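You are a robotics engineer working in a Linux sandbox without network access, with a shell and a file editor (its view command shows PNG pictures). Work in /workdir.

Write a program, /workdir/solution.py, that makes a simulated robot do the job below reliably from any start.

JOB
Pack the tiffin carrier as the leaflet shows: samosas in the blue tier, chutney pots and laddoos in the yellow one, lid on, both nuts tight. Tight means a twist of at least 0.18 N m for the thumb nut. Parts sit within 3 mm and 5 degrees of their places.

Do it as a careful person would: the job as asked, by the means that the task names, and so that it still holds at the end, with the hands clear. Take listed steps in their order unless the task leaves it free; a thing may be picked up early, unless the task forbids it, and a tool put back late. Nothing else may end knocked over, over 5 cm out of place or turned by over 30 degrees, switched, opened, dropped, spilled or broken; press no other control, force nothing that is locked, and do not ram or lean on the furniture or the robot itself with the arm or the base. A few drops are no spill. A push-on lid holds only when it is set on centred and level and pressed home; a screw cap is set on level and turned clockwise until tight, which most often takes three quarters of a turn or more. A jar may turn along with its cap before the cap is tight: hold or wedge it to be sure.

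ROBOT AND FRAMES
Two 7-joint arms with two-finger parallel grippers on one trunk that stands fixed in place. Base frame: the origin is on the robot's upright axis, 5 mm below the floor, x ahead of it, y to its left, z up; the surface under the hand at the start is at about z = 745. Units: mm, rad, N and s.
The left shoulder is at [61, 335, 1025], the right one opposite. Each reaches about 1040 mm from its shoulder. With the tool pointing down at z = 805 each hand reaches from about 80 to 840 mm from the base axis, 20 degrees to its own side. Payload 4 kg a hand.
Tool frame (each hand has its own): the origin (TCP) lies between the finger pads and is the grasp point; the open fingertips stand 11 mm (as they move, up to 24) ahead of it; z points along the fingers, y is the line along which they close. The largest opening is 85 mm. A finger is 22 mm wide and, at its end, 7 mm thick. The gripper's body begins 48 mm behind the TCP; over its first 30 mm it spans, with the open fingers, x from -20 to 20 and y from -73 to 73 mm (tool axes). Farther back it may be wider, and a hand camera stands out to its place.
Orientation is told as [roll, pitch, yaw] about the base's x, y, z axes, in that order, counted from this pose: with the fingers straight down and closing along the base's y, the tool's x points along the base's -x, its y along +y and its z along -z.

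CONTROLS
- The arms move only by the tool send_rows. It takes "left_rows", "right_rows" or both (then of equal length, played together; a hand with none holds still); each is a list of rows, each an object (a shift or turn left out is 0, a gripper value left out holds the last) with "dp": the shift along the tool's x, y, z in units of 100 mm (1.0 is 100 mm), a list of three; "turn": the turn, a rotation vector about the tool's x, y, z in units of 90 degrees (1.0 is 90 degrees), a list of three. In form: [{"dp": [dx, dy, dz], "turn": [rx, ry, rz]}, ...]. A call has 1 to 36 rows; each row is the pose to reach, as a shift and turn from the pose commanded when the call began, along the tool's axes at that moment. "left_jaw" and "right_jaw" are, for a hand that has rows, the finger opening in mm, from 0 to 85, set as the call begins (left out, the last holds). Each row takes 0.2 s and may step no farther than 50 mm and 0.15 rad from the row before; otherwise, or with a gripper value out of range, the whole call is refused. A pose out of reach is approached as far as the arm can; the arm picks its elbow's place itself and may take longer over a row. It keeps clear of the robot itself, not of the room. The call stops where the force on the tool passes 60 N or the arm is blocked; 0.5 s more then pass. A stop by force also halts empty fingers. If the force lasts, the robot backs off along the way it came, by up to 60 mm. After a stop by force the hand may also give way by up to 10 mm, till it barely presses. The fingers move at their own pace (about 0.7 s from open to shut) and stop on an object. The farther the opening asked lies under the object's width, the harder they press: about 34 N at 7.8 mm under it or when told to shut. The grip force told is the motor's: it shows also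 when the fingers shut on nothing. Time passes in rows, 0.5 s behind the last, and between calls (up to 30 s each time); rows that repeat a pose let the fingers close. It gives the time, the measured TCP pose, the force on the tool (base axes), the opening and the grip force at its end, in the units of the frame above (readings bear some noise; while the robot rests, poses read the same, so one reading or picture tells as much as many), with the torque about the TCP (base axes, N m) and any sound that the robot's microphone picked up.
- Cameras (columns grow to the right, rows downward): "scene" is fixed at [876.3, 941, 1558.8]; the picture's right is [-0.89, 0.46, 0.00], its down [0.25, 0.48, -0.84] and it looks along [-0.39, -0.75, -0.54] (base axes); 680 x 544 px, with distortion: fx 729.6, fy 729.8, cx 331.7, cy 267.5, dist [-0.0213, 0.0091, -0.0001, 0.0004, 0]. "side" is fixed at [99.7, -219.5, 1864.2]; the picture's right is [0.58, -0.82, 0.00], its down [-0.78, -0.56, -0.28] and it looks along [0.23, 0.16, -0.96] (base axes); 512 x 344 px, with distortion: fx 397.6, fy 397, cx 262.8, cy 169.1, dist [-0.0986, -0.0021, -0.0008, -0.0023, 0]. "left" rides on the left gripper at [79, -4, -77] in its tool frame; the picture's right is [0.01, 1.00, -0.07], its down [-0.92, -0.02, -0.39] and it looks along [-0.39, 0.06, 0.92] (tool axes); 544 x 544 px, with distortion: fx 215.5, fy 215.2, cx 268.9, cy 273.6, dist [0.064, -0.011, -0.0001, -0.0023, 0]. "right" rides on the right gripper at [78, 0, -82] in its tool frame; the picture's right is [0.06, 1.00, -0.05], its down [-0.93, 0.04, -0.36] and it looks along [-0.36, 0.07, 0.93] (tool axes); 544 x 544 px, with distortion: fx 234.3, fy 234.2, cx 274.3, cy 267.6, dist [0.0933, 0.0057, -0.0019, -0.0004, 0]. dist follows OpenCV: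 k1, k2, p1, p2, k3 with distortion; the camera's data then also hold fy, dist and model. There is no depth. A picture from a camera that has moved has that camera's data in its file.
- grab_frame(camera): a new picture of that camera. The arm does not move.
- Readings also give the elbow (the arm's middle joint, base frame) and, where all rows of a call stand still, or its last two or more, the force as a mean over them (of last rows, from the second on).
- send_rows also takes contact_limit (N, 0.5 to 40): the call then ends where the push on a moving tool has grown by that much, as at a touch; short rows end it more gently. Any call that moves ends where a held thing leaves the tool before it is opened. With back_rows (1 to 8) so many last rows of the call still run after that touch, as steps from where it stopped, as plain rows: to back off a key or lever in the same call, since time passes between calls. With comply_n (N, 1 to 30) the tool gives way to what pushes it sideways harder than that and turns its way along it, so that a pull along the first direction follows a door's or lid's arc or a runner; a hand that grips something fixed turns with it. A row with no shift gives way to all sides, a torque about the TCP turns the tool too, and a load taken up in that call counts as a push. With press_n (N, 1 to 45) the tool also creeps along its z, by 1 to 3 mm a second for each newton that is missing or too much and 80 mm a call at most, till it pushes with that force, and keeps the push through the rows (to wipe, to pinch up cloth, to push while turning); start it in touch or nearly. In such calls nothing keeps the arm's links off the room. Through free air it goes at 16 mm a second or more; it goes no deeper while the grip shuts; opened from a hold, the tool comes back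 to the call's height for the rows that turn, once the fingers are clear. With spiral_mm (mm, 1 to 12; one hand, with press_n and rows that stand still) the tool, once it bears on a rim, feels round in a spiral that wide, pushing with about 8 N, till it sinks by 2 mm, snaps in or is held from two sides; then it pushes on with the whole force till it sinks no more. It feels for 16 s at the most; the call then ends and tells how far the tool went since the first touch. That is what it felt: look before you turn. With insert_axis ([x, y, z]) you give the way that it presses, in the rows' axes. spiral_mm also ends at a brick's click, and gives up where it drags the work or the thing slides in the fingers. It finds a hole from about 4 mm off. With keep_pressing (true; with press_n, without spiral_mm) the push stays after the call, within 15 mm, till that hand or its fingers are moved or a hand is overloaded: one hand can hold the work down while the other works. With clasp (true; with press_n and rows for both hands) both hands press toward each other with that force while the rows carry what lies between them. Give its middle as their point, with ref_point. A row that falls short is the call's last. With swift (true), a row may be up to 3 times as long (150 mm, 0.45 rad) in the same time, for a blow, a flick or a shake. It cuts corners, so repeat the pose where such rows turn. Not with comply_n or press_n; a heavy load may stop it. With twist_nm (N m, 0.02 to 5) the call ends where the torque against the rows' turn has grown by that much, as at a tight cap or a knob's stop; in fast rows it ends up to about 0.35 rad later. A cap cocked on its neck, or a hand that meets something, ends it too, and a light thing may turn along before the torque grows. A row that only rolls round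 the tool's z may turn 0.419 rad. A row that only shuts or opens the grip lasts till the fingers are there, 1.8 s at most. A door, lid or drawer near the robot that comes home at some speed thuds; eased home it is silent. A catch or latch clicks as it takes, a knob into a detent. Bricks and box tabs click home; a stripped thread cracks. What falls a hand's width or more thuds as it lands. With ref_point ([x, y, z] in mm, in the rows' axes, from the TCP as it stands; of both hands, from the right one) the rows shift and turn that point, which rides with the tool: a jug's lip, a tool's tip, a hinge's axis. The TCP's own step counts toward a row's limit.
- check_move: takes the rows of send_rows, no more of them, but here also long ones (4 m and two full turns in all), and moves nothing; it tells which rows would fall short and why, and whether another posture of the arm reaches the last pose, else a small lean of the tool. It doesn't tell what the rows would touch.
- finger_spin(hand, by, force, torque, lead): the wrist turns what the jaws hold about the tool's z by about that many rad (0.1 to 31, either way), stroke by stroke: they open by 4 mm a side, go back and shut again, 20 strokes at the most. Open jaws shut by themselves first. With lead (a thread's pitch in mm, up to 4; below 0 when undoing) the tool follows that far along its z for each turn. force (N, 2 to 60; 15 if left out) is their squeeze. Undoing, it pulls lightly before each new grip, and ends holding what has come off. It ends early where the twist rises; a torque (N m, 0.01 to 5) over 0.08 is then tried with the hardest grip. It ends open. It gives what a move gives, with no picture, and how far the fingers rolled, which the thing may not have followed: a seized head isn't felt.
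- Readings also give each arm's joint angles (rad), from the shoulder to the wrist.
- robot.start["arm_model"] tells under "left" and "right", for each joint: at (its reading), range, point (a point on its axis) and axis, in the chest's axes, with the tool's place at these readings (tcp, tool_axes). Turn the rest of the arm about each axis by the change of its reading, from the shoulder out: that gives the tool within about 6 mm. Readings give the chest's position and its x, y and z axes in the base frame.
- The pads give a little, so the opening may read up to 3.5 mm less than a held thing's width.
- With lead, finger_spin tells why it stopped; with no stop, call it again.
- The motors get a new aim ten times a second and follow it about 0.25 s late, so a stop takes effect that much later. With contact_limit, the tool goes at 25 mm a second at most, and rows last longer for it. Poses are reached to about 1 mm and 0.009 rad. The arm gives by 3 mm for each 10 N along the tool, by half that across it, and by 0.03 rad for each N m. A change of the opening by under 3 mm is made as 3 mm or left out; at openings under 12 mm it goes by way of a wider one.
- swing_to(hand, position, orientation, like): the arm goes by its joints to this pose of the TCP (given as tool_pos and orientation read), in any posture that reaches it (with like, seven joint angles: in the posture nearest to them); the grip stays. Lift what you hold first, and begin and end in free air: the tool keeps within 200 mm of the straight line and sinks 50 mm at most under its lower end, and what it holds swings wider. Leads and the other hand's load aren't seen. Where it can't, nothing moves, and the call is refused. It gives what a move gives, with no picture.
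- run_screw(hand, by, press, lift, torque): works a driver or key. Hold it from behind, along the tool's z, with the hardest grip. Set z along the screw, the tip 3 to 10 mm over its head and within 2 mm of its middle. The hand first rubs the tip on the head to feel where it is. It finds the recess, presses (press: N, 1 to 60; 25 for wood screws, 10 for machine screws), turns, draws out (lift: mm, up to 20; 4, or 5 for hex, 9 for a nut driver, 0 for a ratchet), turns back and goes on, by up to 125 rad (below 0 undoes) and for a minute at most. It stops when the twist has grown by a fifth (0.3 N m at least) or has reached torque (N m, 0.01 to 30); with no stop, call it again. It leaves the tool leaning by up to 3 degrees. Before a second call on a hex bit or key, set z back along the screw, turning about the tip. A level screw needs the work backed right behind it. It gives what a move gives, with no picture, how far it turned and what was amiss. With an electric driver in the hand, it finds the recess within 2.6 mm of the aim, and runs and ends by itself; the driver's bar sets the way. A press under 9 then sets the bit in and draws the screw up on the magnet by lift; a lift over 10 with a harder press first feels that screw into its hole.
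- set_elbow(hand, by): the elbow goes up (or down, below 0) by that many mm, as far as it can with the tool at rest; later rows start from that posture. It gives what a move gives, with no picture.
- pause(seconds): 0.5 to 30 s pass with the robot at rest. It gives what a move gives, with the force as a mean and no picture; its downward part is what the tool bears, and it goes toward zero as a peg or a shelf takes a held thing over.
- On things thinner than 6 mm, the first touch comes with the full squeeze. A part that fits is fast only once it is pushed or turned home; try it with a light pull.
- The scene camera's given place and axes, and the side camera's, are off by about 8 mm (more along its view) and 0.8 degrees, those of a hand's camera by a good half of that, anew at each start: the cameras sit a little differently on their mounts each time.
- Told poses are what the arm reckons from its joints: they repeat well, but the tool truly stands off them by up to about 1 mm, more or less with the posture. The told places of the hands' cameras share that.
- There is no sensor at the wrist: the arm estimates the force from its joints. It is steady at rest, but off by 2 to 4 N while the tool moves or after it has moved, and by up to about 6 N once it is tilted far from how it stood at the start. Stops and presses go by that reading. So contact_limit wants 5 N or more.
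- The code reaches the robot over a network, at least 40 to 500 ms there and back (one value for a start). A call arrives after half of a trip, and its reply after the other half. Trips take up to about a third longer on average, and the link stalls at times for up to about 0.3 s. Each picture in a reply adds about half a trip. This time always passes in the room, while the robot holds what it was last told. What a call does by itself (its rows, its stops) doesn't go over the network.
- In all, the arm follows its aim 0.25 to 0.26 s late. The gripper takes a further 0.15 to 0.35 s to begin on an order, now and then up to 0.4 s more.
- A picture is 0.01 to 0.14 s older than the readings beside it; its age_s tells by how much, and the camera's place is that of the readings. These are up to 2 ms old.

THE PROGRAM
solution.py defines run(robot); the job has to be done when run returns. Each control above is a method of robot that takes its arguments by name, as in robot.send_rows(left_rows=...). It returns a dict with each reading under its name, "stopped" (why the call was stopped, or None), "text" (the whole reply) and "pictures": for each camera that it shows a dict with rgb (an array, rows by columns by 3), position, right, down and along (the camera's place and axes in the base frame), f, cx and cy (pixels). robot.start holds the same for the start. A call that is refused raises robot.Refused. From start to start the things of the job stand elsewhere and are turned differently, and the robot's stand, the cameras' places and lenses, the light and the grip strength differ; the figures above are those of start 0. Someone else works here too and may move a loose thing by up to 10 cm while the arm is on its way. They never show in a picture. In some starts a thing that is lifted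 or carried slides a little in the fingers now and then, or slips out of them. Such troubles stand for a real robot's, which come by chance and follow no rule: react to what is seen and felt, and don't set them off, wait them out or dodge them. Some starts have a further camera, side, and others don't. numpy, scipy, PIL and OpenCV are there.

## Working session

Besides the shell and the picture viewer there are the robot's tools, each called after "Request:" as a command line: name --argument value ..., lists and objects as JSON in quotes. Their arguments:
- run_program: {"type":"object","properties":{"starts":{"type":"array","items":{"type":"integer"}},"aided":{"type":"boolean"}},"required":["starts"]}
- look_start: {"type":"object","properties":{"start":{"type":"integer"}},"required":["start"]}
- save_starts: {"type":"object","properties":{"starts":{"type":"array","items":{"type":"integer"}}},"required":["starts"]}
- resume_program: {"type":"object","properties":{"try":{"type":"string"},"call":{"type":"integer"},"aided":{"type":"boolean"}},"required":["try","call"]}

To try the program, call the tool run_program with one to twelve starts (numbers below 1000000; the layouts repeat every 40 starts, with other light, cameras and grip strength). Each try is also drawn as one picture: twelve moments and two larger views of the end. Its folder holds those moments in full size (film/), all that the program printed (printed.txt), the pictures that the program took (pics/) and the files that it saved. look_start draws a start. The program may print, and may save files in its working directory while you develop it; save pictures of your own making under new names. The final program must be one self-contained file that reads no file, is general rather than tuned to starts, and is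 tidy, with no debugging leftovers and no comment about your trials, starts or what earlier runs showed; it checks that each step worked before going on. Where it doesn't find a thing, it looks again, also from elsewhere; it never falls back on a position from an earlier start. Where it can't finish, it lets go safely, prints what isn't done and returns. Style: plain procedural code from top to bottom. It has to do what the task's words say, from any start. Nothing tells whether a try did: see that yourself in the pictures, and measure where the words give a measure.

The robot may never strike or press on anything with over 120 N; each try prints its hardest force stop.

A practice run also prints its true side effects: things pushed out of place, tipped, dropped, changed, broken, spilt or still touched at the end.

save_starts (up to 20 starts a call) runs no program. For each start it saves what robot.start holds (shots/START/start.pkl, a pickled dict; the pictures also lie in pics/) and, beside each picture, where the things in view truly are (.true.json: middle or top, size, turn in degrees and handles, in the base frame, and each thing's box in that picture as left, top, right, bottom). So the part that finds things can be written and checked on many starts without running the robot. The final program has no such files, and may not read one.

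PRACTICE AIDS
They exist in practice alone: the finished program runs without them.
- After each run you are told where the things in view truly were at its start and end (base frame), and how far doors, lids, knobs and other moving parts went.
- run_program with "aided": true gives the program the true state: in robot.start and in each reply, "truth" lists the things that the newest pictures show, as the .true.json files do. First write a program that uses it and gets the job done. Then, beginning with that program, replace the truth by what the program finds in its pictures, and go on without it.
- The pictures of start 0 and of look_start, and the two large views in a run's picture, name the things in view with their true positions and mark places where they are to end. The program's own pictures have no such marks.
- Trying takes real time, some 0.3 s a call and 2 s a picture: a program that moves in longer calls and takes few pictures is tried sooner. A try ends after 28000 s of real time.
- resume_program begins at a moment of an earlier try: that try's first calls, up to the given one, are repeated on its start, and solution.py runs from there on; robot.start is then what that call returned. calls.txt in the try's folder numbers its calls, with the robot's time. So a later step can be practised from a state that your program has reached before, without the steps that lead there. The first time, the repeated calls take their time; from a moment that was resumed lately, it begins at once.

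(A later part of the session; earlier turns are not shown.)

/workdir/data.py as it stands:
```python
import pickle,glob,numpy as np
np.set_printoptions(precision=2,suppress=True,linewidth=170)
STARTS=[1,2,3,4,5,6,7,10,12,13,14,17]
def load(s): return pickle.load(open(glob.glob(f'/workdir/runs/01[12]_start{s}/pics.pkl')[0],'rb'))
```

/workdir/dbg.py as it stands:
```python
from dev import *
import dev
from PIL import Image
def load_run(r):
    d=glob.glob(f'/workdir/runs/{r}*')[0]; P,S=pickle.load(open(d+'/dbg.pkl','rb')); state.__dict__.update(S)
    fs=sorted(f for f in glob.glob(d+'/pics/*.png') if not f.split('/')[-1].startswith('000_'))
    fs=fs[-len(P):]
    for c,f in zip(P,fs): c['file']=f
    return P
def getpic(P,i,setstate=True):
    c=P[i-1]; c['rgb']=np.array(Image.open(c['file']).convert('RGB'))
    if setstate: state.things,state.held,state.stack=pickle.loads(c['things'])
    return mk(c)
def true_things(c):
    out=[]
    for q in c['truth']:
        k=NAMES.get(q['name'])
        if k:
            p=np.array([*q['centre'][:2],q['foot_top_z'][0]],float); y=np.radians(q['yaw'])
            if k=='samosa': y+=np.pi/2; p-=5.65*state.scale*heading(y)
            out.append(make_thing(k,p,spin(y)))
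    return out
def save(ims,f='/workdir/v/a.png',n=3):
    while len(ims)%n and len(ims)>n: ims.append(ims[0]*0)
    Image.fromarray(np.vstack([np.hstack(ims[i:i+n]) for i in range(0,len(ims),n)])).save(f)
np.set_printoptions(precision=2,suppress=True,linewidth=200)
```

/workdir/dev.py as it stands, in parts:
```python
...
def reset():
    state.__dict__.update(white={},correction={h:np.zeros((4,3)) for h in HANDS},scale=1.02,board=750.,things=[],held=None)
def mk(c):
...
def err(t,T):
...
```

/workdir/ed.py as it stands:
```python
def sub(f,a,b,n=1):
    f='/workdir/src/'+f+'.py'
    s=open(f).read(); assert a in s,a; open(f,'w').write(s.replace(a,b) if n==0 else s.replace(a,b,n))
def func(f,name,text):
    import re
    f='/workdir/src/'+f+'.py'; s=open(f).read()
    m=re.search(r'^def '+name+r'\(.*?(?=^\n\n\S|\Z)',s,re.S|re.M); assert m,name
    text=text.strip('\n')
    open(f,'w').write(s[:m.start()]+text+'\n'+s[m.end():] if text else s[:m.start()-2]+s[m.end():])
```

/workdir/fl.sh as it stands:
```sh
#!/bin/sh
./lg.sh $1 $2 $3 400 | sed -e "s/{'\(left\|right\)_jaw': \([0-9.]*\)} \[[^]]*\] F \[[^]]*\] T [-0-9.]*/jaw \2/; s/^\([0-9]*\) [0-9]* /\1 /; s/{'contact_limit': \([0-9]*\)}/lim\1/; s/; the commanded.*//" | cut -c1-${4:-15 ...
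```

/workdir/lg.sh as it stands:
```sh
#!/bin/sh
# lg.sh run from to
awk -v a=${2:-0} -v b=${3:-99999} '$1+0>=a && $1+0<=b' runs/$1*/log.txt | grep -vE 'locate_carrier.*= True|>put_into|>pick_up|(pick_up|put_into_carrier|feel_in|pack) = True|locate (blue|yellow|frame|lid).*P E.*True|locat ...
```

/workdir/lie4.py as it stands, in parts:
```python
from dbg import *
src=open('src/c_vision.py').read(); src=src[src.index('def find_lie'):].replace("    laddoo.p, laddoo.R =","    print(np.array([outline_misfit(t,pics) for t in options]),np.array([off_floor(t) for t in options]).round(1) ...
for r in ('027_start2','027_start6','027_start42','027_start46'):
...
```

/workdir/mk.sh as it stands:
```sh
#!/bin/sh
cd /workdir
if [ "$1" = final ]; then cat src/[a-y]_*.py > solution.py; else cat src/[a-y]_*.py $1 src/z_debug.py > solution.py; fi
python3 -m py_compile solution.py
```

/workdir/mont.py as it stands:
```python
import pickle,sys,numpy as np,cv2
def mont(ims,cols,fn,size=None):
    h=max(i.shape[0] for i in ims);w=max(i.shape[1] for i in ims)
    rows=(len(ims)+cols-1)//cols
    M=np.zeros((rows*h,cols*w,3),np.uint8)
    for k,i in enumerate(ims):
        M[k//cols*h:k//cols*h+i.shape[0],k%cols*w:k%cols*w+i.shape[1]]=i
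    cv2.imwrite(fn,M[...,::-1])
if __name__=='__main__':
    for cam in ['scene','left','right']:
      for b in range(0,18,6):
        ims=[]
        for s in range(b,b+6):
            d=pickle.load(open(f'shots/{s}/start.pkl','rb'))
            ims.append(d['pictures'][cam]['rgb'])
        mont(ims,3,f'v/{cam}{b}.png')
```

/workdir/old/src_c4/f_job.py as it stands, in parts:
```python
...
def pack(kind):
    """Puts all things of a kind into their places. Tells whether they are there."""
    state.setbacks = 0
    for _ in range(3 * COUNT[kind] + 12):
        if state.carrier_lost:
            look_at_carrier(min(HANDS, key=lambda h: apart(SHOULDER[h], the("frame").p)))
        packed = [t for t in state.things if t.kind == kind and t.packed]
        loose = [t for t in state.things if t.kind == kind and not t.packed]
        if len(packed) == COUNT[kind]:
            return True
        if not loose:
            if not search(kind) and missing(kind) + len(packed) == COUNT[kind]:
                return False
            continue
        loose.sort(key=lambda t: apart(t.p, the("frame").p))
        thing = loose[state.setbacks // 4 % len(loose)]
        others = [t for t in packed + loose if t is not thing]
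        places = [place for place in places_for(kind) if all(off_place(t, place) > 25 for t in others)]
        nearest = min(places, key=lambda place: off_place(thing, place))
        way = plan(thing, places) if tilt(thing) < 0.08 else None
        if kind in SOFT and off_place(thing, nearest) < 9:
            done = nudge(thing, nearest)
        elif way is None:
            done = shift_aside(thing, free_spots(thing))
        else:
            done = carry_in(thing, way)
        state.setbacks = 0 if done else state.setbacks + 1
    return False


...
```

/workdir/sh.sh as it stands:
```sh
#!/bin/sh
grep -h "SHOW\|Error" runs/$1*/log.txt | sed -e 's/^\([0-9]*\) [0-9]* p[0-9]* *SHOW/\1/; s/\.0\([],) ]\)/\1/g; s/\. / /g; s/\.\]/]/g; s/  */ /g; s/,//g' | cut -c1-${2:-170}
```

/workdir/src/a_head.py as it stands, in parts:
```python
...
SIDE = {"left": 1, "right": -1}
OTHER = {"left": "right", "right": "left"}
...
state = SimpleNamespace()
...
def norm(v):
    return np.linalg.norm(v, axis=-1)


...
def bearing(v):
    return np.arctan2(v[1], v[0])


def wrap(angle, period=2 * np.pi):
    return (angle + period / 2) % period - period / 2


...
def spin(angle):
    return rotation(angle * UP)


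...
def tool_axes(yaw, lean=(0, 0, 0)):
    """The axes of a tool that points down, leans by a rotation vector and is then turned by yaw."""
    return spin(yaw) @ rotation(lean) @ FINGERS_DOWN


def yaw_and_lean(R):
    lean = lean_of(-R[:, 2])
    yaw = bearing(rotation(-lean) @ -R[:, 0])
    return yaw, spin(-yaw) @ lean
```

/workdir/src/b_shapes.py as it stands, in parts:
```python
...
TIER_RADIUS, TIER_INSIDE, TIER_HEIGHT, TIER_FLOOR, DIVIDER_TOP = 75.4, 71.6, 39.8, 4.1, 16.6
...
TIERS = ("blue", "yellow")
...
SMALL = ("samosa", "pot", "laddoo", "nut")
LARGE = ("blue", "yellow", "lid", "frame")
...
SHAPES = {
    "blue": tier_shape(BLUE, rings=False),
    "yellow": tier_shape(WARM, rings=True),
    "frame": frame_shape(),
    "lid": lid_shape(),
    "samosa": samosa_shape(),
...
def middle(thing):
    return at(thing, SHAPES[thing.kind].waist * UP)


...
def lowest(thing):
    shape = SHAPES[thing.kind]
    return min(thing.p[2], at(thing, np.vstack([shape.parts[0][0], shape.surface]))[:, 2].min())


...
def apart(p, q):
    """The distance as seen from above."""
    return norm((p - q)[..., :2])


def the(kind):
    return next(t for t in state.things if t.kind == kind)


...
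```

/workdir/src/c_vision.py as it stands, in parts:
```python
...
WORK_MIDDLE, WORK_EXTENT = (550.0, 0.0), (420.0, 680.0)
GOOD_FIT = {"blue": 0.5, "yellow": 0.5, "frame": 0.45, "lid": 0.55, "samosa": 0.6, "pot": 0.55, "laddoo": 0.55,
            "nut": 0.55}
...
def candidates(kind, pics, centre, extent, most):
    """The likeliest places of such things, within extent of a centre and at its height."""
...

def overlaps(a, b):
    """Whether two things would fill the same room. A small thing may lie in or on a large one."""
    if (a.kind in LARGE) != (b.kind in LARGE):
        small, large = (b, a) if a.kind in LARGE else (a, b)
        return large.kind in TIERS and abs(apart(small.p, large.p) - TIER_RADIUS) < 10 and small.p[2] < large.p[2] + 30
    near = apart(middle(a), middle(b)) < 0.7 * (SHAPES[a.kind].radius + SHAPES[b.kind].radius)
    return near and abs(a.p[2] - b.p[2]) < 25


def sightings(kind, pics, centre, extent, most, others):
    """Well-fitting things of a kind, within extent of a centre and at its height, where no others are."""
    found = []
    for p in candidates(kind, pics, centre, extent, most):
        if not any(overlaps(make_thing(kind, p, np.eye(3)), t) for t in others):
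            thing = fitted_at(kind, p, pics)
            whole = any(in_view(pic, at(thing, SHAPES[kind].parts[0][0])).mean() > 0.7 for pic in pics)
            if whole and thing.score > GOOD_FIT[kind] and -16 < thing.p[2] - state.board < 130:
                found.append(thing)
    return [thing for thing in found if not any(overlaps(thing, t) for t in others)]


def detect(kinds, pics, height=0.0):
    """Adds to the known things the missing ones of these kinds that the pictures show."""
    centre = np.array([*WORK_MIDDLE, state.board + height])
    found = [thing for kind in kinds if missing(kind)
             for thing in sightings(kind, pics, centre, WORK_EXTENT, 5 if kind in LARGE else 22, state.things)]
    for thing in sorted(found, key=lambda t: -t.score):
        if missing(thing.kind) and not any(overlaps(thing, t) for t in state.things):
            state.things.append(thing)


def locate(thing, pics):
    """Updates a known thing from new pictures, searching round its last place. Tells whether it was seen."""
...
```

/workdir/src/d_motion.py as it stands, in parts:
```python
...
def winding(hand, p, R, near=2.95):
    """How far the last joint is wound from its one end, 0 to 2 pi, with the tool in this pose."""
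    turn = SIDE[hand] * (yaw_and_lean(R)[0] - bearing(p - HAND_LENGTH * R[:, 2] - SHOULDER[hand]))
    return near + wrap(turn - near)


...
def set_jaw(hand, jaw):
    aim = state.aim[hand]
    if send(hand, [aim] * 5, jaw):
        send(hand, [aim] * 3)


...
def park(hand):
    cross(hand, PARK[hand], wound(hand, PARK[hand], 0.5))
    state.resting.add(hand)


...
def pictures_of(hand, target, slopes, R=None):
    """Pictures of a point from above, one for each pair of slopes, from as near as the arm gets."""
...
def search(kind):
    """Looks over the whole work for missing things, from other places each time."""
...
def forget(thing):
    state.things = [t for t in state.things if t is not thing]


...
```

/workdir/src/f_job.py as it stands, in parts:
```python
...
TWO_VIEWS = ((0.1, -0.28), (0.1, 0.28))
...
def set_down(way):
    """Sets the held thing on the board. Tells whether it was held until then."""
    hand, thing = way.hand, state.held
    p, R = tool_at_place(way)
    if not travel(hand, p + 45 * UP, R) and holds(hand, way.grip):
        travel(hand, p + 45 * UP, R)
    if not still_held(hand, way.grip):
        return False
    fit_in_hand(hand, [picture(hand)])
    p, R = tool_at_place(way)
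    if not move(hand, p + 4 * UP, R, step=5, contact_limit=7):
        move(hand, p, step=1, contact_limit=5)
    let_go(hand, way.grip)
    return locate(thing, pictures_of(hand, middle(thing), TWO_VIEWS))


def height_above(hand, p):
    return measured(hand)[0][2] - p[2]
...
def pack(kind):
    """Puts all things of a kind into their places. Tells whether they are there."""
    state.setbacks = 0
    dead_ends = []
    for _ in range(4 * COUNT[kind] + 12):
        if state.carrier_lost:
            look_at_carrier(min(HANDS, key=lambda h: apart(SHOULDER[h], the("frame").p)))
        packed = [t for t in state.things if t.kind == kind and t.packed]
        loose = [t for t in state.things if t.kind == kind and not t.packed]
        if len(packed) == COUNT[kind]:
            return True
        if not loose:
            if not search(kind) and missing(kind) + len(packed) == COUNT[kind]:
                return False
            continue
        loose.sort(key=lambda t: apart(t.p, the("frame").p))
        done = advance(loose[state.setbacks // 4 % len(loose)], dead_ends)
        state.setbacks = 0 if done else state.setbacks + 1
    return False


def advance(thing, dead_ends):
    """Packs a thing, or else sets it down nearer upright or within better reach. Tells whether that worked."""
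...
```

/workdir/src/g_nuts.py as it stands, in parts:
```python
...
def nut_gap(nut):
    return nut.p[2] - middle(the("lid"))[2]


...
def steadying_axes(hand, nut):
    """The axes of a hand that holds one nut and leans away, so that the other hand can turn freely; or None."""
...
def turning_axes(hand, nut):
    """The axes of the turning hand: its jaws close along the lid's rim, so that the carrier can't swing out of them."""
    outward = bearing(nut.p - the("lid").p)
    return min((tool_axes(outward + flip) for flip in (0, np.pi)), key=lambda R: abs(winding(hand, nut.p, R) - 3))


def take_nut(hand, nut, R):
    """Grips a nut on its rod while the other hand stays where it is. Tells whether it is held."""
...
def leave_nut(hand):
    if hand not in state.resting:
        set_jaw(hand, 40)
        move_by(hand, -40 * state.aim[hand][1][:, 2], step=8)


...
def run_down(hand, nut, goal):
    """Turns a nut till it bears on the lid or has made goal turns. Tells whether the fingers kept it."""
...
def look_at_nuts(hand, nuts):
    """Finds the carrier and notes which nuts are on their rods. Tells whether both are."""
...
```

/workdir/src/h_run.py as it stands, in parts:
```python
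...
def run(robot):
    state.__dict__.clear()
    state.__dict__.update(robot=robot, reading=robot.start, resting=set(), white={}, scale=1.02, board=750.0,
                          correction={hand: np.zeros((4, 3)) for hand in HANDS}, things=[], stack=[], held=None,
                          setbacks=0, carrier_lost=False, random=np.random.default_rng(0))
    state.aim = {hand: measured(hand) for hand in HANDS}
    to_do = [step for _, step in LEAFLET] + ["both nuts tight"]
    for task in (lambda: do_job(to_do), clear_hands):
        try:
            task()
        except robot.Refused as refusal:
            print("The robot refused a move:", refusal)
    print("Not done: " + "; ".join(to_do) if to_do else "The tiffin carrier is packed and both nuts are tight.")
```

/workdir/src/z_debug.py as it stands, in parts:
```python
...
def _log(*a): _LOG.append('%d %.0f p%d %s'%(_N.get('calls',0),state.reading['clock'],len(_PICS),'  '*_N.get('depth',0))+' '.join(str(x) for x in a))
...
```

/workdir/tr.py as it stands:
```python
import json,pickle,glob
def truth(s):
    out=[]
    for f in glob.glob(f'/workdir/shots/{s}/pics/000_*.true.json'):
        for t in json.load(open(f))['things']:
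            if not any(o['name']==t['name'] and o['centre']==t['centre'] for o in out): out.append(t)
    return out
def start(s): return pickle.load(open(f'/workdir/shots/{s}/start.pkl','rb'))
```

Request:
resume_program --try "028_start12" --call 554 --aided true

```text
start 12: the program ran to its end; ended at 1454 s after 106 calls; force stops 0; side effects: tiffin nut is still touched; tiffin nut is still touched; picture: runs/030_start12/film.png
truly, at the start (base frame, mm): tiffin frame middle [490.0, -196.0, 809.0], turned -82.0 degrees; blue tier middle [338.0, -438.0, 775.0], turned 68.0 degrees; yellow tier middle [551.0, 113.0, 775.0], turned 38.0 degrees; samosa middle [342.0, -37.0, 766.0], turned -87.0 degrees; samosa middle [335.0, -111.0, 766.0], turned 5.0 degrees; samosa middle [324.0, -209.0, 766.0], turned 35.0 degrees; samosa middle [332.0, -306.0, 766.0], turned -172.0 degrees; chutney pot middle [337.0, 52.0, 771.0], turned -11.0 degrees; laddoo middle [341.0, 258.0, 763.0], turned -53.0 degrees; chutney pot middle [353.0, 112.0, 771.0], turned -48.0 degrees; laddoo middle [423.0, 133.0, 771.0], turned -28.0 degrees; tiffin lid middle [619.0, -494.0, 775.0], turned 9.0 degrees; thumb nut middle [275.0, -109.0, 762.0], turned -53.0 degrees; thumb nut middle [639.0, -120.0, 755.0], turned 142.0 degrees; grey pastry board middle [446.0, -177.0, 751.0], turned -89.0 degrees
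truly, at the end (base frame, mm): tiffin frame middle [465.0, -167.0, 809.0], turned -84.0 degrees; blue tier middle [465.0, -167.0, 783.0], turned 97.0 degrees; yellow tier middle [466.0, -167.0, 824.0], turned 97.0 degrees; tiffin lid middle [466.0, -167.0, 864.0], turned 97.0 degrees; thumb nut middle [456.0, -79.0, 857.0], turned 143.0 degrees; thumb nut middle [475.0, -255.0, 857.0], turned 83.0 degrees; grey pastry board middle [446.0, -177.0, 751.0], turned -89.0 degrees; tiffin carrier leaflet middle [837.0, -154.0, 879.0], turned -78.0 degrees
cpu 1 {'settle': 2}
```

```bash
cd /workdir && ./sh.sh 030; grep SHORT runs/030*/log.txt
```

```text
19 start F [-0.5 0.4 -2.2] T 0.18 [466 -166] -83 nuts [(857 345) (858 225)] [(803 845 0) (844 885 0)] []
23 l 0 0 F [-0.8 1 -1.9] T 0.32 [466 -166] -83 nuts [(857 325) (858 225)] [(803 845 0) (844 885 0)] []
26 l 0 1 F [-0.9 0.7 -2.1] T 0.26 [466 -166] -83 nuts [(857 305) (858 225)] [(803 845 0) (844 885 0)] []
29 l 0 2 F [-0.8 1 -2.2] T 0.03 [466 -166] -83 nuts [(857 285) (858 224)] [(803 845 0) (844 885 0)] []
35 l 1 0 F [-0.7 1.4 -2.3] T -0.05 [466 -166] -83 nuts [(857 265) (858 224)] [(803 845 0) (844 885 0)] []
38 l 1 1 F [-0.7 0.2 -3.1] T 0.13 [466 -166] -83 nuts [(857 245) (858 224)] [(803 845 0) (844 885 0)] []
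41 l 1 2 F [-2.3 1.1 -3.2] T 0.2 [466 -166] -83 nuts [(857 225) (858 224)] [(803 845 0) (844 885 0)] []
47 r 0 0 F [-0.3 -1.9 1.5] T 0.1 [466 -166] -83 nuts [(857 226) (858 164)] [(803 845 0) (844 885 0)] []
52 r 1 0 F [-0.3 -0.7 1.1] T -0.11 [466 -166] -83 nuts [(857 226) (858 104)] [(803 845 0) (844 885 0)] []
57 r 2 0 F [-0.2 1.4 0.9] T -0.07 [466 -166] -83 nuts [(857 226) (858 44)] [(803 845 0) (844 885 0)] []
62 r 3 0 F [-2.2 6 3.5] T 0.06 [468 -168] -82 nuts [(857 225) (858 345)] [(803 845 0) (844 885 0)] []
69 r 0 0 F [0.1 2 1.9] T -0.03 [467 -167] -82 nuts [(857 225) (858 325)] [(803 845 0) (844 885 0)] []
72 r 0 1 F [-0.4 3.5 1.3] T 0.02 [467 -167] -83 nuts [(857 226) (858 306)] [(803 845 0) (844 885 0)] []
75 r 0 2 F [-2 3.8 2.4] T 0.06 [466 -168] -83 nuts [(857 226) (858 286)] [(803 845 0) (844 885 0)] []
81 r 1 0 F [-0.1 2.4 1.9] T -0.1 [466 -167] -83 nuts [(857 226) (858 266)] [(803 845 0) (844 885 0)] []
84 r 1 1 F [-0.7 2.6 1.3] T 0.01 [466 -167] -83 nuts [(857 226) (858 246)] [(803 845 0) (844 884 0)] []
87 r 1 2 F [-1.6 2.6 1.6] T 0.13 [466 -167] -83 nuts [(857 226) (858 226)] [(803 845 0) (844 884 0)] []
93 r 2 0 F [-0.9 2.7 0.4] T 0.14 [466 -167] -83 nuts [(857 226) (857 206)] [(803 845 0) (844 884 0)] []
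96 r 2 1 F [-0.2 1.9 0.9] T 0.15 [466 -167] -83 nuts [(857 226) (857 186)] [(803 844 0) (844 884 0)] []
99 r 2 2 F [-3.9 2.1 3.4] T 0.29 [466 -167] -84 nuts [(857 227) (857 167)] [(803 844 0) (844 884 0)] []
104 pause F [1.2 -0.5 -2.3] T 0.19 [465 -167] -84 nuts [(857 227) (857 167)] [(803 844 0) (844 884 0)] []
106 pause F [1 -0.9 -2.3] T -0.01 [465 -167] -84 nuts [(857 227) (857 167)] [(803 844 0) (844 884 0)] []
```

```bash
cd /workdir && ls runs/029_start12/pics | tail -6; ls runs/030_start12/pics | tail -4; cat > t5.py <<'E'
import glob,cv2,numpy as np
ims=[]
for r in ('029','030'):
    fs=sorted(glob.glob(f'runs/{r}*/pics/*.png'))[-2:]; a,b=[cv2.imread(f).astype(np.float32) for f in fs]
    b*=a.mean()/b.mean(); d=cv2.GaussianBlur((a-b).mean(2),(0,0),1.2)
    ims.append(np.hstack([a,np.repeat(np.clip(128+d*15,0,255)[...,None],3,2)]))
cv2.imwrite('v/a.png',np.vstack(ims).astype(np.uint8))
E
python3 t5.py
```

```text
662_right.json
662_right.png
664_right.json
664_right.png
666_right.json
666_right.png
718_left.json
718_left.png
720_left.json
720_left.png
```

View /workdir/v/a.png

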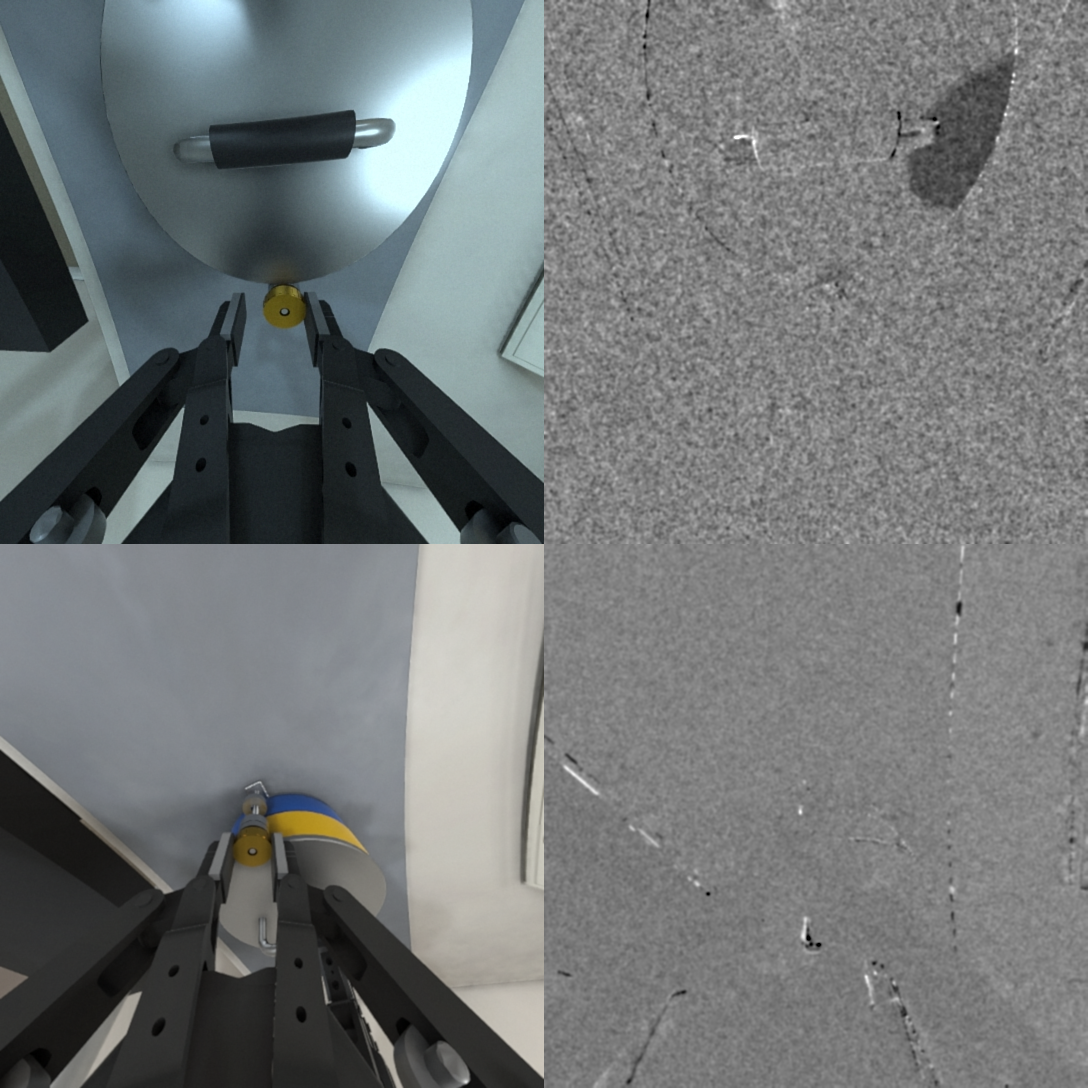

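```bash
cd /workdir && python3 - <<'E'
import glob,cv2,numpy as np
fs=sorted(glob.glob('runs/030*/pics/*.png'))
a=cv2.imread(fs[-1])[220:340,200:320]; r=[f for f in fs if 'right' in f]; b=cv2.imread(r[-1])[215:335,215:335]
cv2.imwrite('v/a.png',cv2.resize(np.hstack([a,b]),None,fx=4,fy=4,interpolation=cv2.INTER_CUBIC))
E
python3 -c "import mujoco" ; nproc
```

```text
2
```

View /workdir/v/a.png

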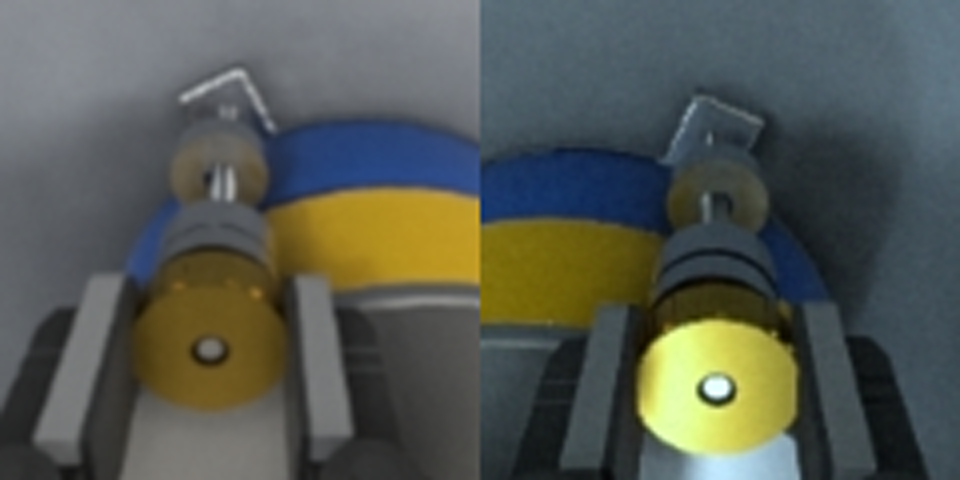

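```bash
cd /workdir && ./fl.sh 028_start13 180 200 170 | uniq -f2 | head -12; ./fl.sh 028_start2 365 410 210 | grep -v "jaw\|^ \|^Trace" | head -30; cat sim.py
```

```text
180 p54 fit_in_hand right [1] = True samosa[457. -185.1 787.2] y101.6 t0.2 s0.96 E[0.4 -0.9 -0.3 -0.4 0. ] in[-0. -6.6 28. ]
181 p54 settle right [464.4 -187.1 812.3] 20 = None e[0.3 0.2 -0.3] [1.9 -0.6 2.8]
182 p54 . r lim5 [464.6, -187.5, 801.6] F [-0.5, -0.9, -0.3] T -0.19 w 44.3 1.2 
188 p56 locate samosa[520.7 -128.4 762.2] y41.9 t0.0 s0.88P E[0.9 0.1 -0.4 -0.1 0. ] [2] = True 
188 p56 locate samosa[517.7 -188.2 761.9] y71.3 t0.0 s0.93P E[1.1 -0.3 -0.6 0.3 0. ] [2] = True 
188 p56 locate samosa[459.1 -183.9 761.9] y101.0 t0.0 s0.95 E[0.5 -0.7 -0.7 -0. 0. ] [2] = True 
188 p56 inspect right samosa = None [-0.5 0.7 -0.2]P [-0.5 0.1 -0.4]P [-1.7 -0.1 -0.5]P REL aim[-0.2 0.5 -11.3] fall[1.7 0.3 11.7]
188 p56 plan samosa[587.4 -552.7 736.4] y120.8 t7.2 s0.80 E[69.7 -364.1 -26.2 49.8 0. ] [8] = None 
188 p56 pack = False 
366 p111 locate laddoo[453.9 307. 761.1] y49.6 t138.0 s0.95 E[0.5 -0.6 -0.5 0. 140. ] [2] = True 
368 p111 . l lim6 [445.1, 322.7, 764.7] F [0.4, 0.0, -0.6] T -0.17 w 49.5 0.0 
393 p111 close_gently left 35.243182024699 = True 1.35 1.2
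395 p112 fit_in_hand left [1] = True laddoo[453.5 307.4 790.7] y49.9 t138.0 s0.98 E[0.1 -0.2 0.1 0. 139. ] in[-14.5 0.5 11.3]
395 p112 >set_down way(left c38 laddoo lean0.45 to board[416. 223. 740.6])
397 p113 fit_in_hand left [1] = True laddoo[416.5 222.8 796.9] y-78.9 t66.2 s0.96 E[0.4 -0.2 -0.8 0. 67. ] in[-14.3 0.2 11.5]
398 p114 fit_in_hand left [1] = True laddoo[416.5 222.7 796.9] y-78.9 t66.2 s0.96 E[0.4 -0.3 0.2 0. 67. ] in[-14.3 0.2 11.5]
399 p114 . l lim7 [417.2, 223.5, 773.5] F [0.6, 2.3, 0.3] T -0.36 w 33.9 1.8 
400 p114 . l lim5 [417.7, 223.3, 770.7] F [-0.1, 0.9, 1.7] T -0.36 w 34.5 1.7 
403 p114 SHORT left [268.3 48. 909.1] [277.6 50.3 900.7] [2.3 3.3 1.8] [0.86, 0.801, -1.004, 2.047, 1.134, 1.625, -2.934] True 5.13
405 p114 . l {'hand': 'left', 'position': [370.0, 350.0, 1060.0], 'orientation': [0, 0, 1.0], 'like': [0, 0.2, 0, 1.8, 0, 1.15, 2.141592653589793]} [370.2, 349.0, 1059.9] F [-0.7, -1.2, -0.8] T 0.04 w 38.7 0.0 
405 p114 unwind left = None 
406 p114 SHORT left [185.7 216.9 909.1] [262.8 272.8 971.7] [38.3 339. -1067.3] [-0.661, -0.447, -0.182, 2.534, -0.642, 0.935, 1.494] False 5.50
408 p114 . l {'hand': 'left', 'position': [370.0, 350.0, 1060.0], 'orientation': [0, 0, 1.0], 'like': [0, 0.2, 0, 1.8, 0, 1.15, 2.141592653589793]} [370.7, 349.6, 1060.3] F [-0.7, 0.8, -2.4] T -0.15 w 38.7 0.0 
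408 p114 unwind left = None 
from dev import *
import dev
from tr import truth
def setup(s):
    reset(); T=truth(s); fr=[q for q in T if 'frame' in q['name']][0]; state.scale=fr['size'][0]/192.6; state.board=fr['foot_top_z'][0]
    for q in T:
        k=NAMES.get(q['name'])
        if k:
            p=np.array([*q['centre'][:2],q['foot_top_z'][0]]); y=np.radians(q['yaw'])
            if k=='samosa': y+=np.pi/2; p-=5.65*heading(y)
            state.things.append(make_thing(k,p,spin(y)))
    state.__dict__.update(resting={'left'},setbacks=0,random=np.random.default_rng(0),stack=[],carrier_lost=False,back=max(t.p[0] for t in state.things)+45,footings=[t.p[:2] for t in state.things if abs(t.p[2]-state.board)<3])
out=[]
def apply(t,w):
    t.R=w.R@w.grip.R.T@t.R; d=at(w.place.anchor,w.place.local)-t.p; t.p=t.p+d; state.resting={OTHER[w.hand]}
    l=norm(lean_of(-w.grip.R[:,2]))
    out.append('%s%s:%s%.0f%s%s'%('*' if w.place.anchor.kind=='board' else '',t.kind[:3],w.hand[0],w.cost,'/%.1f'%l if l>.01 else '',str(d[:2].astype(int)) if t.kind=='frame' else 'W' if w.grip.name=='wall' else ''))
def sa(t,places):
    w=plan(t,places)
    if w is None: out.append('NOPLAN '+t.kind+str(len(places))); return False
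    apply(t,w); return True
def ci(t,w):
    apply(t,w); t.packed=True
    if t.kind in LARGE: state.stack.append(t)
    return True
dev.shift_aside=sa; dev.carry_in=ci
if __name__=='__main__':
  for s in range(20):
    setup(s); out.clear(); t0=time.time()
    ok=set_up_frame() and all(pack(k) for k in ("blue", "samosa", "yellow", "pot", "laddoo", "lid", "nut"))
    print(s,ok,'%.0fs'%(time.time()-t0),' '.join(out[:20]))
```

```bash
cd /workdir && ls runs/028_start13/film | tail -3; python3 - <<'E'
import cv2,glob
f=sorted(glob.glob('/workdir/runs/028_start13/film/*'))[-1]; a=cv2.imread(f); print(a.shape); cv2.imwrite('/workdir/v/a.png',a)
E
```

```text
09_212s.png
10_248s.png
11_285s.png
(400, 640, 3)
```

View /workdir/v/a.png

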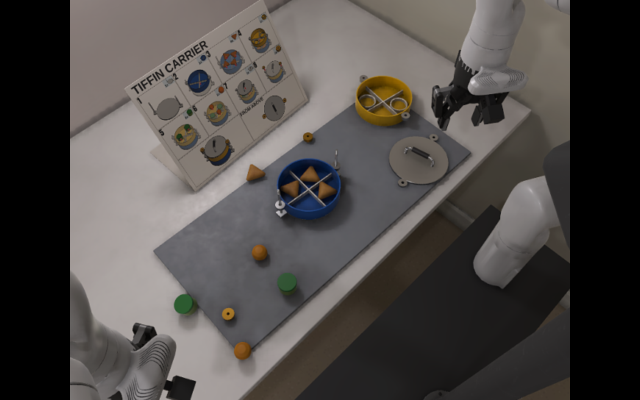

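```bash
cd /workdir && python3 - <<'E'
from ed import *
func('c_vision','overlaps','''
def overlaps(a, b):
    """Whether two things would fill the same room. A small thing may lie in or on a large one."""
    if (a.kind in LARGE) != (b.kind in LARGE):
        small, large = (b, a) if a.kind in LARGE else (a, b)
        distance, height = apart(small.p, large.p), small.p[2] - large.p[2]
        in_wall = large.kind in TIERS and abs(distance - TIER_RADIUS) < 10 and height < 30
        return in_wall or (distance < TIER_RADIUS and height < -2.5)
    near = apart(middle(a), middle(b)) < 0.7 * (SHAPES[a.kind].radius + SHAPES[b.kind].radius)
    return near and abs(middle(a)[2] - middle(b)[2]) < (15 if a.kind in LARGE else 25)
''')
sub('c_vision','''    return near and abs(middle(a)[2] - middle(b)[2]) < (15 if a.kind in LARGE else 25)''','''    return near and abs(lowest(a) - lowest(b)) < 25''')
sub('c_vision','''def detect(kinds,''','''def credit(thing):
    """How far a sighting is believed: less inside a loose tier, and where such a thing couldn't be taken before."""
    in_tier = any(t.kind in TIERS and not t.packed and apart(t.p, thing.p) < TIER_RADIUS for t in state.things)
    failed = sum(t.kind == thing.kind and apart(t.p, thing.p) < 15 for t in state.doubted)
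    return thing.score - 0.3 * (in_tier + failed)


def detect(kinds,''')
sub('c_vision',"key=lambda t: -t.score):","key=credit, reverse=True):")
sub('c_vision',"    for p in candidates(kind, pics, centre, extent, most):","    for p in candidates(kind, pics, centre, extent, most) if pics else ():")
sub('f_job','''        done = advance(loose[state.setbacks // 4 % len(loose)], dead_ends)
        state.setbacks = 0 if done else state.setbacks + 1
''','''        thing = loose[state.setbacks // 4 % len(loose)]
        state.setbacks = 0 if advance(thing, dead_ends) else state.setbacks + 1
        if state.setbacks % 4 == 3 and apart(thing.p, the("frame").p) > 100:
            state.doubted.append(thing)
            forget(thing)
            search(kind)
''')
sub('f_job',"    return locate(thing, pictures_of(hand, middle(thing), TWO_VIEWS))\n\n\ndef height_above","    return locate(thing, pictures_of(hand, middle(thing), TWO_VIEWS, tool_axes(yaw_and_lean(R)[0])))\n\n\ndef height_above")
sub('h_run',"things=[], stack=[], held=None,\n                          setbacks","things=[], doubted=[], stack=[],\n                          held=None, setbacks")
E
sed -i 's/things=\[\],held=None/things=[],doubted=[],held=None/' dev.py
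grep -h -A15 "first_look" runs/028_start13/log.txt | cut -c1-120; cat > t6.py <<'E'
from dbg import *
import sys
for d in sorted(glob.glob('/workdir/runs/'+sys.argv[1]+'*')):
    P=load_run(d[14:]+'/../'+d[14:]) if 0 else None
    P,S=pickle.load(open(d+'/dbg.pkl','rb')); state.__dict__.update(S)
    fs=sorted((f for f in glob.glob(d+'/pics/*.png') if not f.split('/')[-1].startswith('000_')))
    for c,f in zip(P,fs): c['file']=f
    pics=[getpic(P,i,False) for i in range(1,19)]; state.things=[]; state.doubted=[]; state.held=None
    for k in (TIERS,('lid',),('frame',)): detect(k,pics)
    c=np.array([*WORK_MIDDLE,state.board]); T=P[17]['truth']
    F=[t for k in SMALL for t in sightings(k,pics,c,WORK_EXTENT,22,state.things)]
    good=[t for t in F if norm(err(t,T)[:2])<8]; bad=[t for t in F if not any(t is g for g in good)]
    print(d[14:],'worst',[(k,round(min([credit(t) for t in good if t.kind==k] or [0]),2).__float__(),sum(t.kind==k for t in good)) for k in SMALL],'BAD',[(t.kind,round(float(credit(t)),2),'ov' if any(overlaps(t,g) for g in good) else str(t.p.round())) for t in bad])
E
python3 t6.py 028
```

```text
38 58 p18 first_look = None scale 1.009 board 749.5
yellow[ 561.5 -507.3  749.6] y172.7 t0.0 s0.79 E[ 0.5 -1.3 -1.3 -0.3  0. ]
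blue[561.7  82.5 750.4] y113.8 t0.0 s0.78 E[ 0.7  0.5 -0.5 -0.2  0. ]
lid[ 369.4 -431.1  749.3] y102.6 t0.0 s0.78 E[ 0.4 -0.1 -1.1 -0.4  0. ]
frame[ 490.1 -157.6  749.9] y86.8 t0.0 s0.73 E[ 1.  -0.6 -0.8 -0.2  0. ]
nut[383.7 178.4 749.8] y0.0 t0.0 s0.94 E[ 0.7  0.4 -1.1  0.   0. ]
nut[ 617.7 -273.8  749.4] y0.0 t0.0 s0.90 E[ 0.7 -0.8 -1.5  0.   0. ]
samosa[338.4 -43.  749.8] y60.5 t0.0 s0.90 E[ 0.4  0.1 -0.8 -0.5  0. ]
laddoo[302.  205.2 749.5] y-0.0 t0.0 s0.89 E[ 0.   0.2 -0.9  0.   0. ]
samosa[ 321.  -121.7  749.8] y46.2 t0.0 s0.89 E[ 0.4 -0.4 -0.7 -0.8  0. ]
laddoo[446.9  37.5 749.5] y0.0 t0.0 s0.86 E[ 0.9  0.5 -0.9  0.   0. ]
pot[345.8  43.4 749.8] y-0.0 t0.0 s0.85 E[ 0.8  0.4 -0.4  0.   0. ]
samosa[ 334.1 -291.   749.1] y96.6 t0.0 s0.84 E[ 0.4 -0.2 -1.5 -0.4  0. ]
samosa[ 587.4 -552.7  736.4] y120.8 t7.2 s0.80 E[ 252.6 -261.3  -14.2   23.8    0. ]
pot[462.9 227.8 746.1] y-0.1 t14.1 s0.79 E[ 0.5 -0.3 -0.5  0.  13. ]
38 58 p18 >pack blue
028_start10 worst [('samosa', 0.84, 4), ('pot', 0.73, 2), ('laddoo', 0.94, 2), ('nut', 0.73, 2)] BAD [('samosa', 0.37, '[ 788. -434.  753.]'), ('samosa', 0.41, '[ 864. -390.  755.]'), ('laddoo', 0.26, '[ 861. -388.  758.]')]
028_start12 worst [('samosa', 0.92, 4), ('pot', 0.83, 2), ('laddoo', 0.87, 2), ('nut', 0.81, 2)] BAD []
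028_start13 worst [('samosa', 0.76, 4), ('pot', 0.78, 2), ('laddoo', 0.91, 2), ('nut', 0.91, 2)] BAD [('samosa', 0.34, '[ 554. -450.  748.]'), ('laddoo', 0.27, '[ 525. -531.  748.]')]
028_start17 worst [('samosa', 0.91, 4), ('pot', 0.74, 2), ('laddoo', 0.93, 2), ('nut', 0.83, 2)] BAD [('samosa', 0.31, '[ 557. -478.  758.]'), ('laddoo', 0.31, '[ 558. -476.  758.]')]
028_start2 worst [('samosa', 0.91, 4), ('pot', 0.79, 2), ('laddoo', 0.9, 2), ('nut', 0.94, 2)] BAD []
028_start3 worst [('samosa', 0.84, 4), ('pot', 0.75, 2), ('laddoo', 0.94, 2), ('nut', 0.78, 2)] BAD [('laddoo', 0.31, '[ 391. -420.  756.]'), ('laddoo', 0.26, '[ 381. -369.  759.]'), ('laddoo', 0.3, '[ 335. -360.  755.]'), ('nut', 0.32, '[ 395. -420.  766.]')]
028_start42 worst [('samosa', 0.91, 4), ('pot', 0.83, 2), ('laddoo', 0.83, 2), ('nut', 0.93, 2)] BAD [('samosa', 0.34, '[ 529. -463.  740.]')]
028_start6 worst [('samosa', 0.9, 4), ('pot', 0.72, 2), ('laddoo', 0.69, 2), ('nut', 0.77, 2)] BAD []
```

```bash
cd /workdir && python3 - <<'E'
from ed import *
func('c_vision','credit','''
def credit(thing):
    """How far a sighting is believed: less so where such a thing couldn't be taken before."""
    return thing.score - 0.3 * sum(t.kind == thing.kind and apart(t.p, thing.p) < 15 for t in state.doubted)
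''')
sub('c_vision','''            if whole and thing.score > GOOD_FIT[kind] and -16 < thing.p[2] - state.board < 130:
''','''            odd = any(t.kind in TIERS and not t.packed and apart(t.p, thing.p) < TIER_RADIUS for t in others)
            if whole and thing.score > GOOD_FIT[kind] + 0.25 * odd and -16 < lowest(thing) - state.board < 130:
''')
E
cat x/res.py > x/vib1.py; cat >> x/vib1.py <<'E'
_V=SimpleNamespace(food=None,yaw0={},ang={},home={},shut={},tot=0)
def probe(nuts,*pre):
    tr=state.robot.grab_frame(camera='left')['truth']; f=[q for q in tr if 'frame' in q['name']][0]; Rf=spin(np.radians(f['yaw']))
    c=np.mean([q['centre'] for q in tr if q['name'] in ('tiffin frame','blue tier','yellow tier','tiffin lid','chutney pot','thumb nut')],0)
    food=np.array([((np.array(q['centre'])-c)@Rf)[:2] for q in tr if q['name'] in ('samosa','laddoo')])
    if _V.food is None: _V.food=food
    for h,q in zip(HANDS,sorted((q for q in tr if q['name']=='thumb nut'),key=lambda q:-q['centre'][1])):
        y=(f['yaw']-q['yaw'])/360; _V.yaw0.setdefault(h,y); nuts[h].turns+=wrap(y-_V.yaw0[h]-nuts[h].turns,1.0)
    d=norm(food-_V.food); moved=d.max()>2.0
    _log('SHOW',*pre,'L%.2f R%.2f'%tuple(nuts[h].turns-getattr(_V,'N0',0) for h in HANDS),[state.reading[h+'_torque'][2] for h in HANDS],'MOVED %s'%d.round() if moved else '')
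    if moved: _V.food=food; _V.tot+=d.max()
    return moved
def both(turn,jaw={},step=0.1,n=1):
    n=max(n,int(np.ceil(max(abs(a) for a in turn.values())/step))); o={}
    for h,a in turn.items():
        o[h+'_rows']=[{'turn':[0,0,a*k/n/(np.pi/2)]} for k in range(1,n+1)]; _V.ang[h]+=a
        state.aim[h]=(state.aim[h][0],spin(-a)@state.aim[h][1])
        if h in jaw: o[h+'_jaw']=jaw[h]
    state.reading=state.robot.send_rows(**o)
def goto(nuts,L,R,step=0.1):
    need={h:2*np.pi*(g+_V.N0-nuts[h].turns) for h,g in zip(HANDS,(L,R))}
    for _ in range(6):
        need={h:a for h,a in need.items() if abs(a)>0.06}
        if not need: return
        for h,a in need.items():
            if not -0.01<=_V.ang[h]+a<=1.31:
                back=(0 if a>0 else 1.3)-_V.ang[h]
                if abs(back)>0.05: both({h:0},{h:36},n=3); both({h:back},step=0.35); both({h:0},{h:0},n=3)
        turn={h:float(np.clip(a,-_V.ang[h],1.3-_V.ang[h])) for h,a in need.items()}
        both(turn,step=step)
        for h,a in turn.items(): need[h]-=a; nuts[h].turns+=a/2/np.pi
def tighten_nuts():
    _T['limit']=2600
    nuts = dict(zip(HANDS, sorted((t for t in state.things if t.kind == "nut"), key=lambda t: -t.p[1])))
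    for t in nuts.values(): t.turns,t.seated=0,False
    state.setbacks=0; look_at_nuts('left',nuts); probe(nuts,'start')
    def visit(h,goal):
        o=OTHER[h]; look_at_nuts(o,nuts); assert take_nut(o,nuts[o],steadying_axes(o,nuts[o])) and take_nut(h,nuts[h],turning_axes(h,nuts[h]))
        run_down(h,nuts[h],goal); run_down(h,nuts[h],goal); probe(nuts,'ran',h); leave_nut(h); leave_nut(o)
    visit('left',4.3+1.5*(np.mean([nut_gap(t) for t in nuts.values()])>7.2)); visit('right',9)
    _V.N0=nuts['right'].turns-(nuts['right'].turns-nuts['left'].turns-0.6)/14.6; _log('SHOW N0',_V.N0)
    if nuts['left'].turns<_V.N0-1.2: visit('left',_V.N0-0.7)
    look_at_nuts('left',nuts); park('left')
    for h in HANDS:
        out=bearing(nuts[h].p-the('lid').p); mid=out+np.pi-SIDE[h]*1.2
        w=winding(h,nuts[h].p,tool_axes(mid),4.5); mid-=SIDE[h]*max(0,w-4.9)
        assert take_nut(h,nuts[h],tool_axes(mid+0.65)); _V.ang[h]=0; set_jaw(h,0)
    s=np.arange(-0.55,0.11,0.055)
    paths={'D':[(a,a) for a in np.arange(-0.4,0.05,0.04)],'R2':[(a,0) for a in s],'R3':[(a,0.13) for a in s[:-2]],'L2':[(0,a) for a in s],'L3':[(0.13,a) for a in s[:-2]]}
    order=['R3','D','L3','R2','L2'] if int(state.board)%2 else ['R3','L3','D','L2','R2']
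    for name in order:
        t0=_V.tot; P=paths[name]
        goto(nuts,min(P[0][0],nuts['left'].turns-_V.N0),min(P[0][1],nuts['right'].turns-_V.N0),0.4); probe(nuts,'back')
        for L,R in P:
            if _V.tot-t0>5 and (L,R)!=P[-1]: continue
            goto(nuts,L,R,0.4 if _V.tot-t0>5 else 0.15); state.reading=state.robot.pause(seconds=1); probe(nuts,name)
        state.reading=state.robot.pause(seconds=3); probe(nuts,'end')
    for h in HANDS: leave_nut(h)
    state.reading=state.robot.pause(seconds=5); probe(nuts,'free')
    return True
E
./mk.sh x/vib1.py
```

```text
(no output)
```

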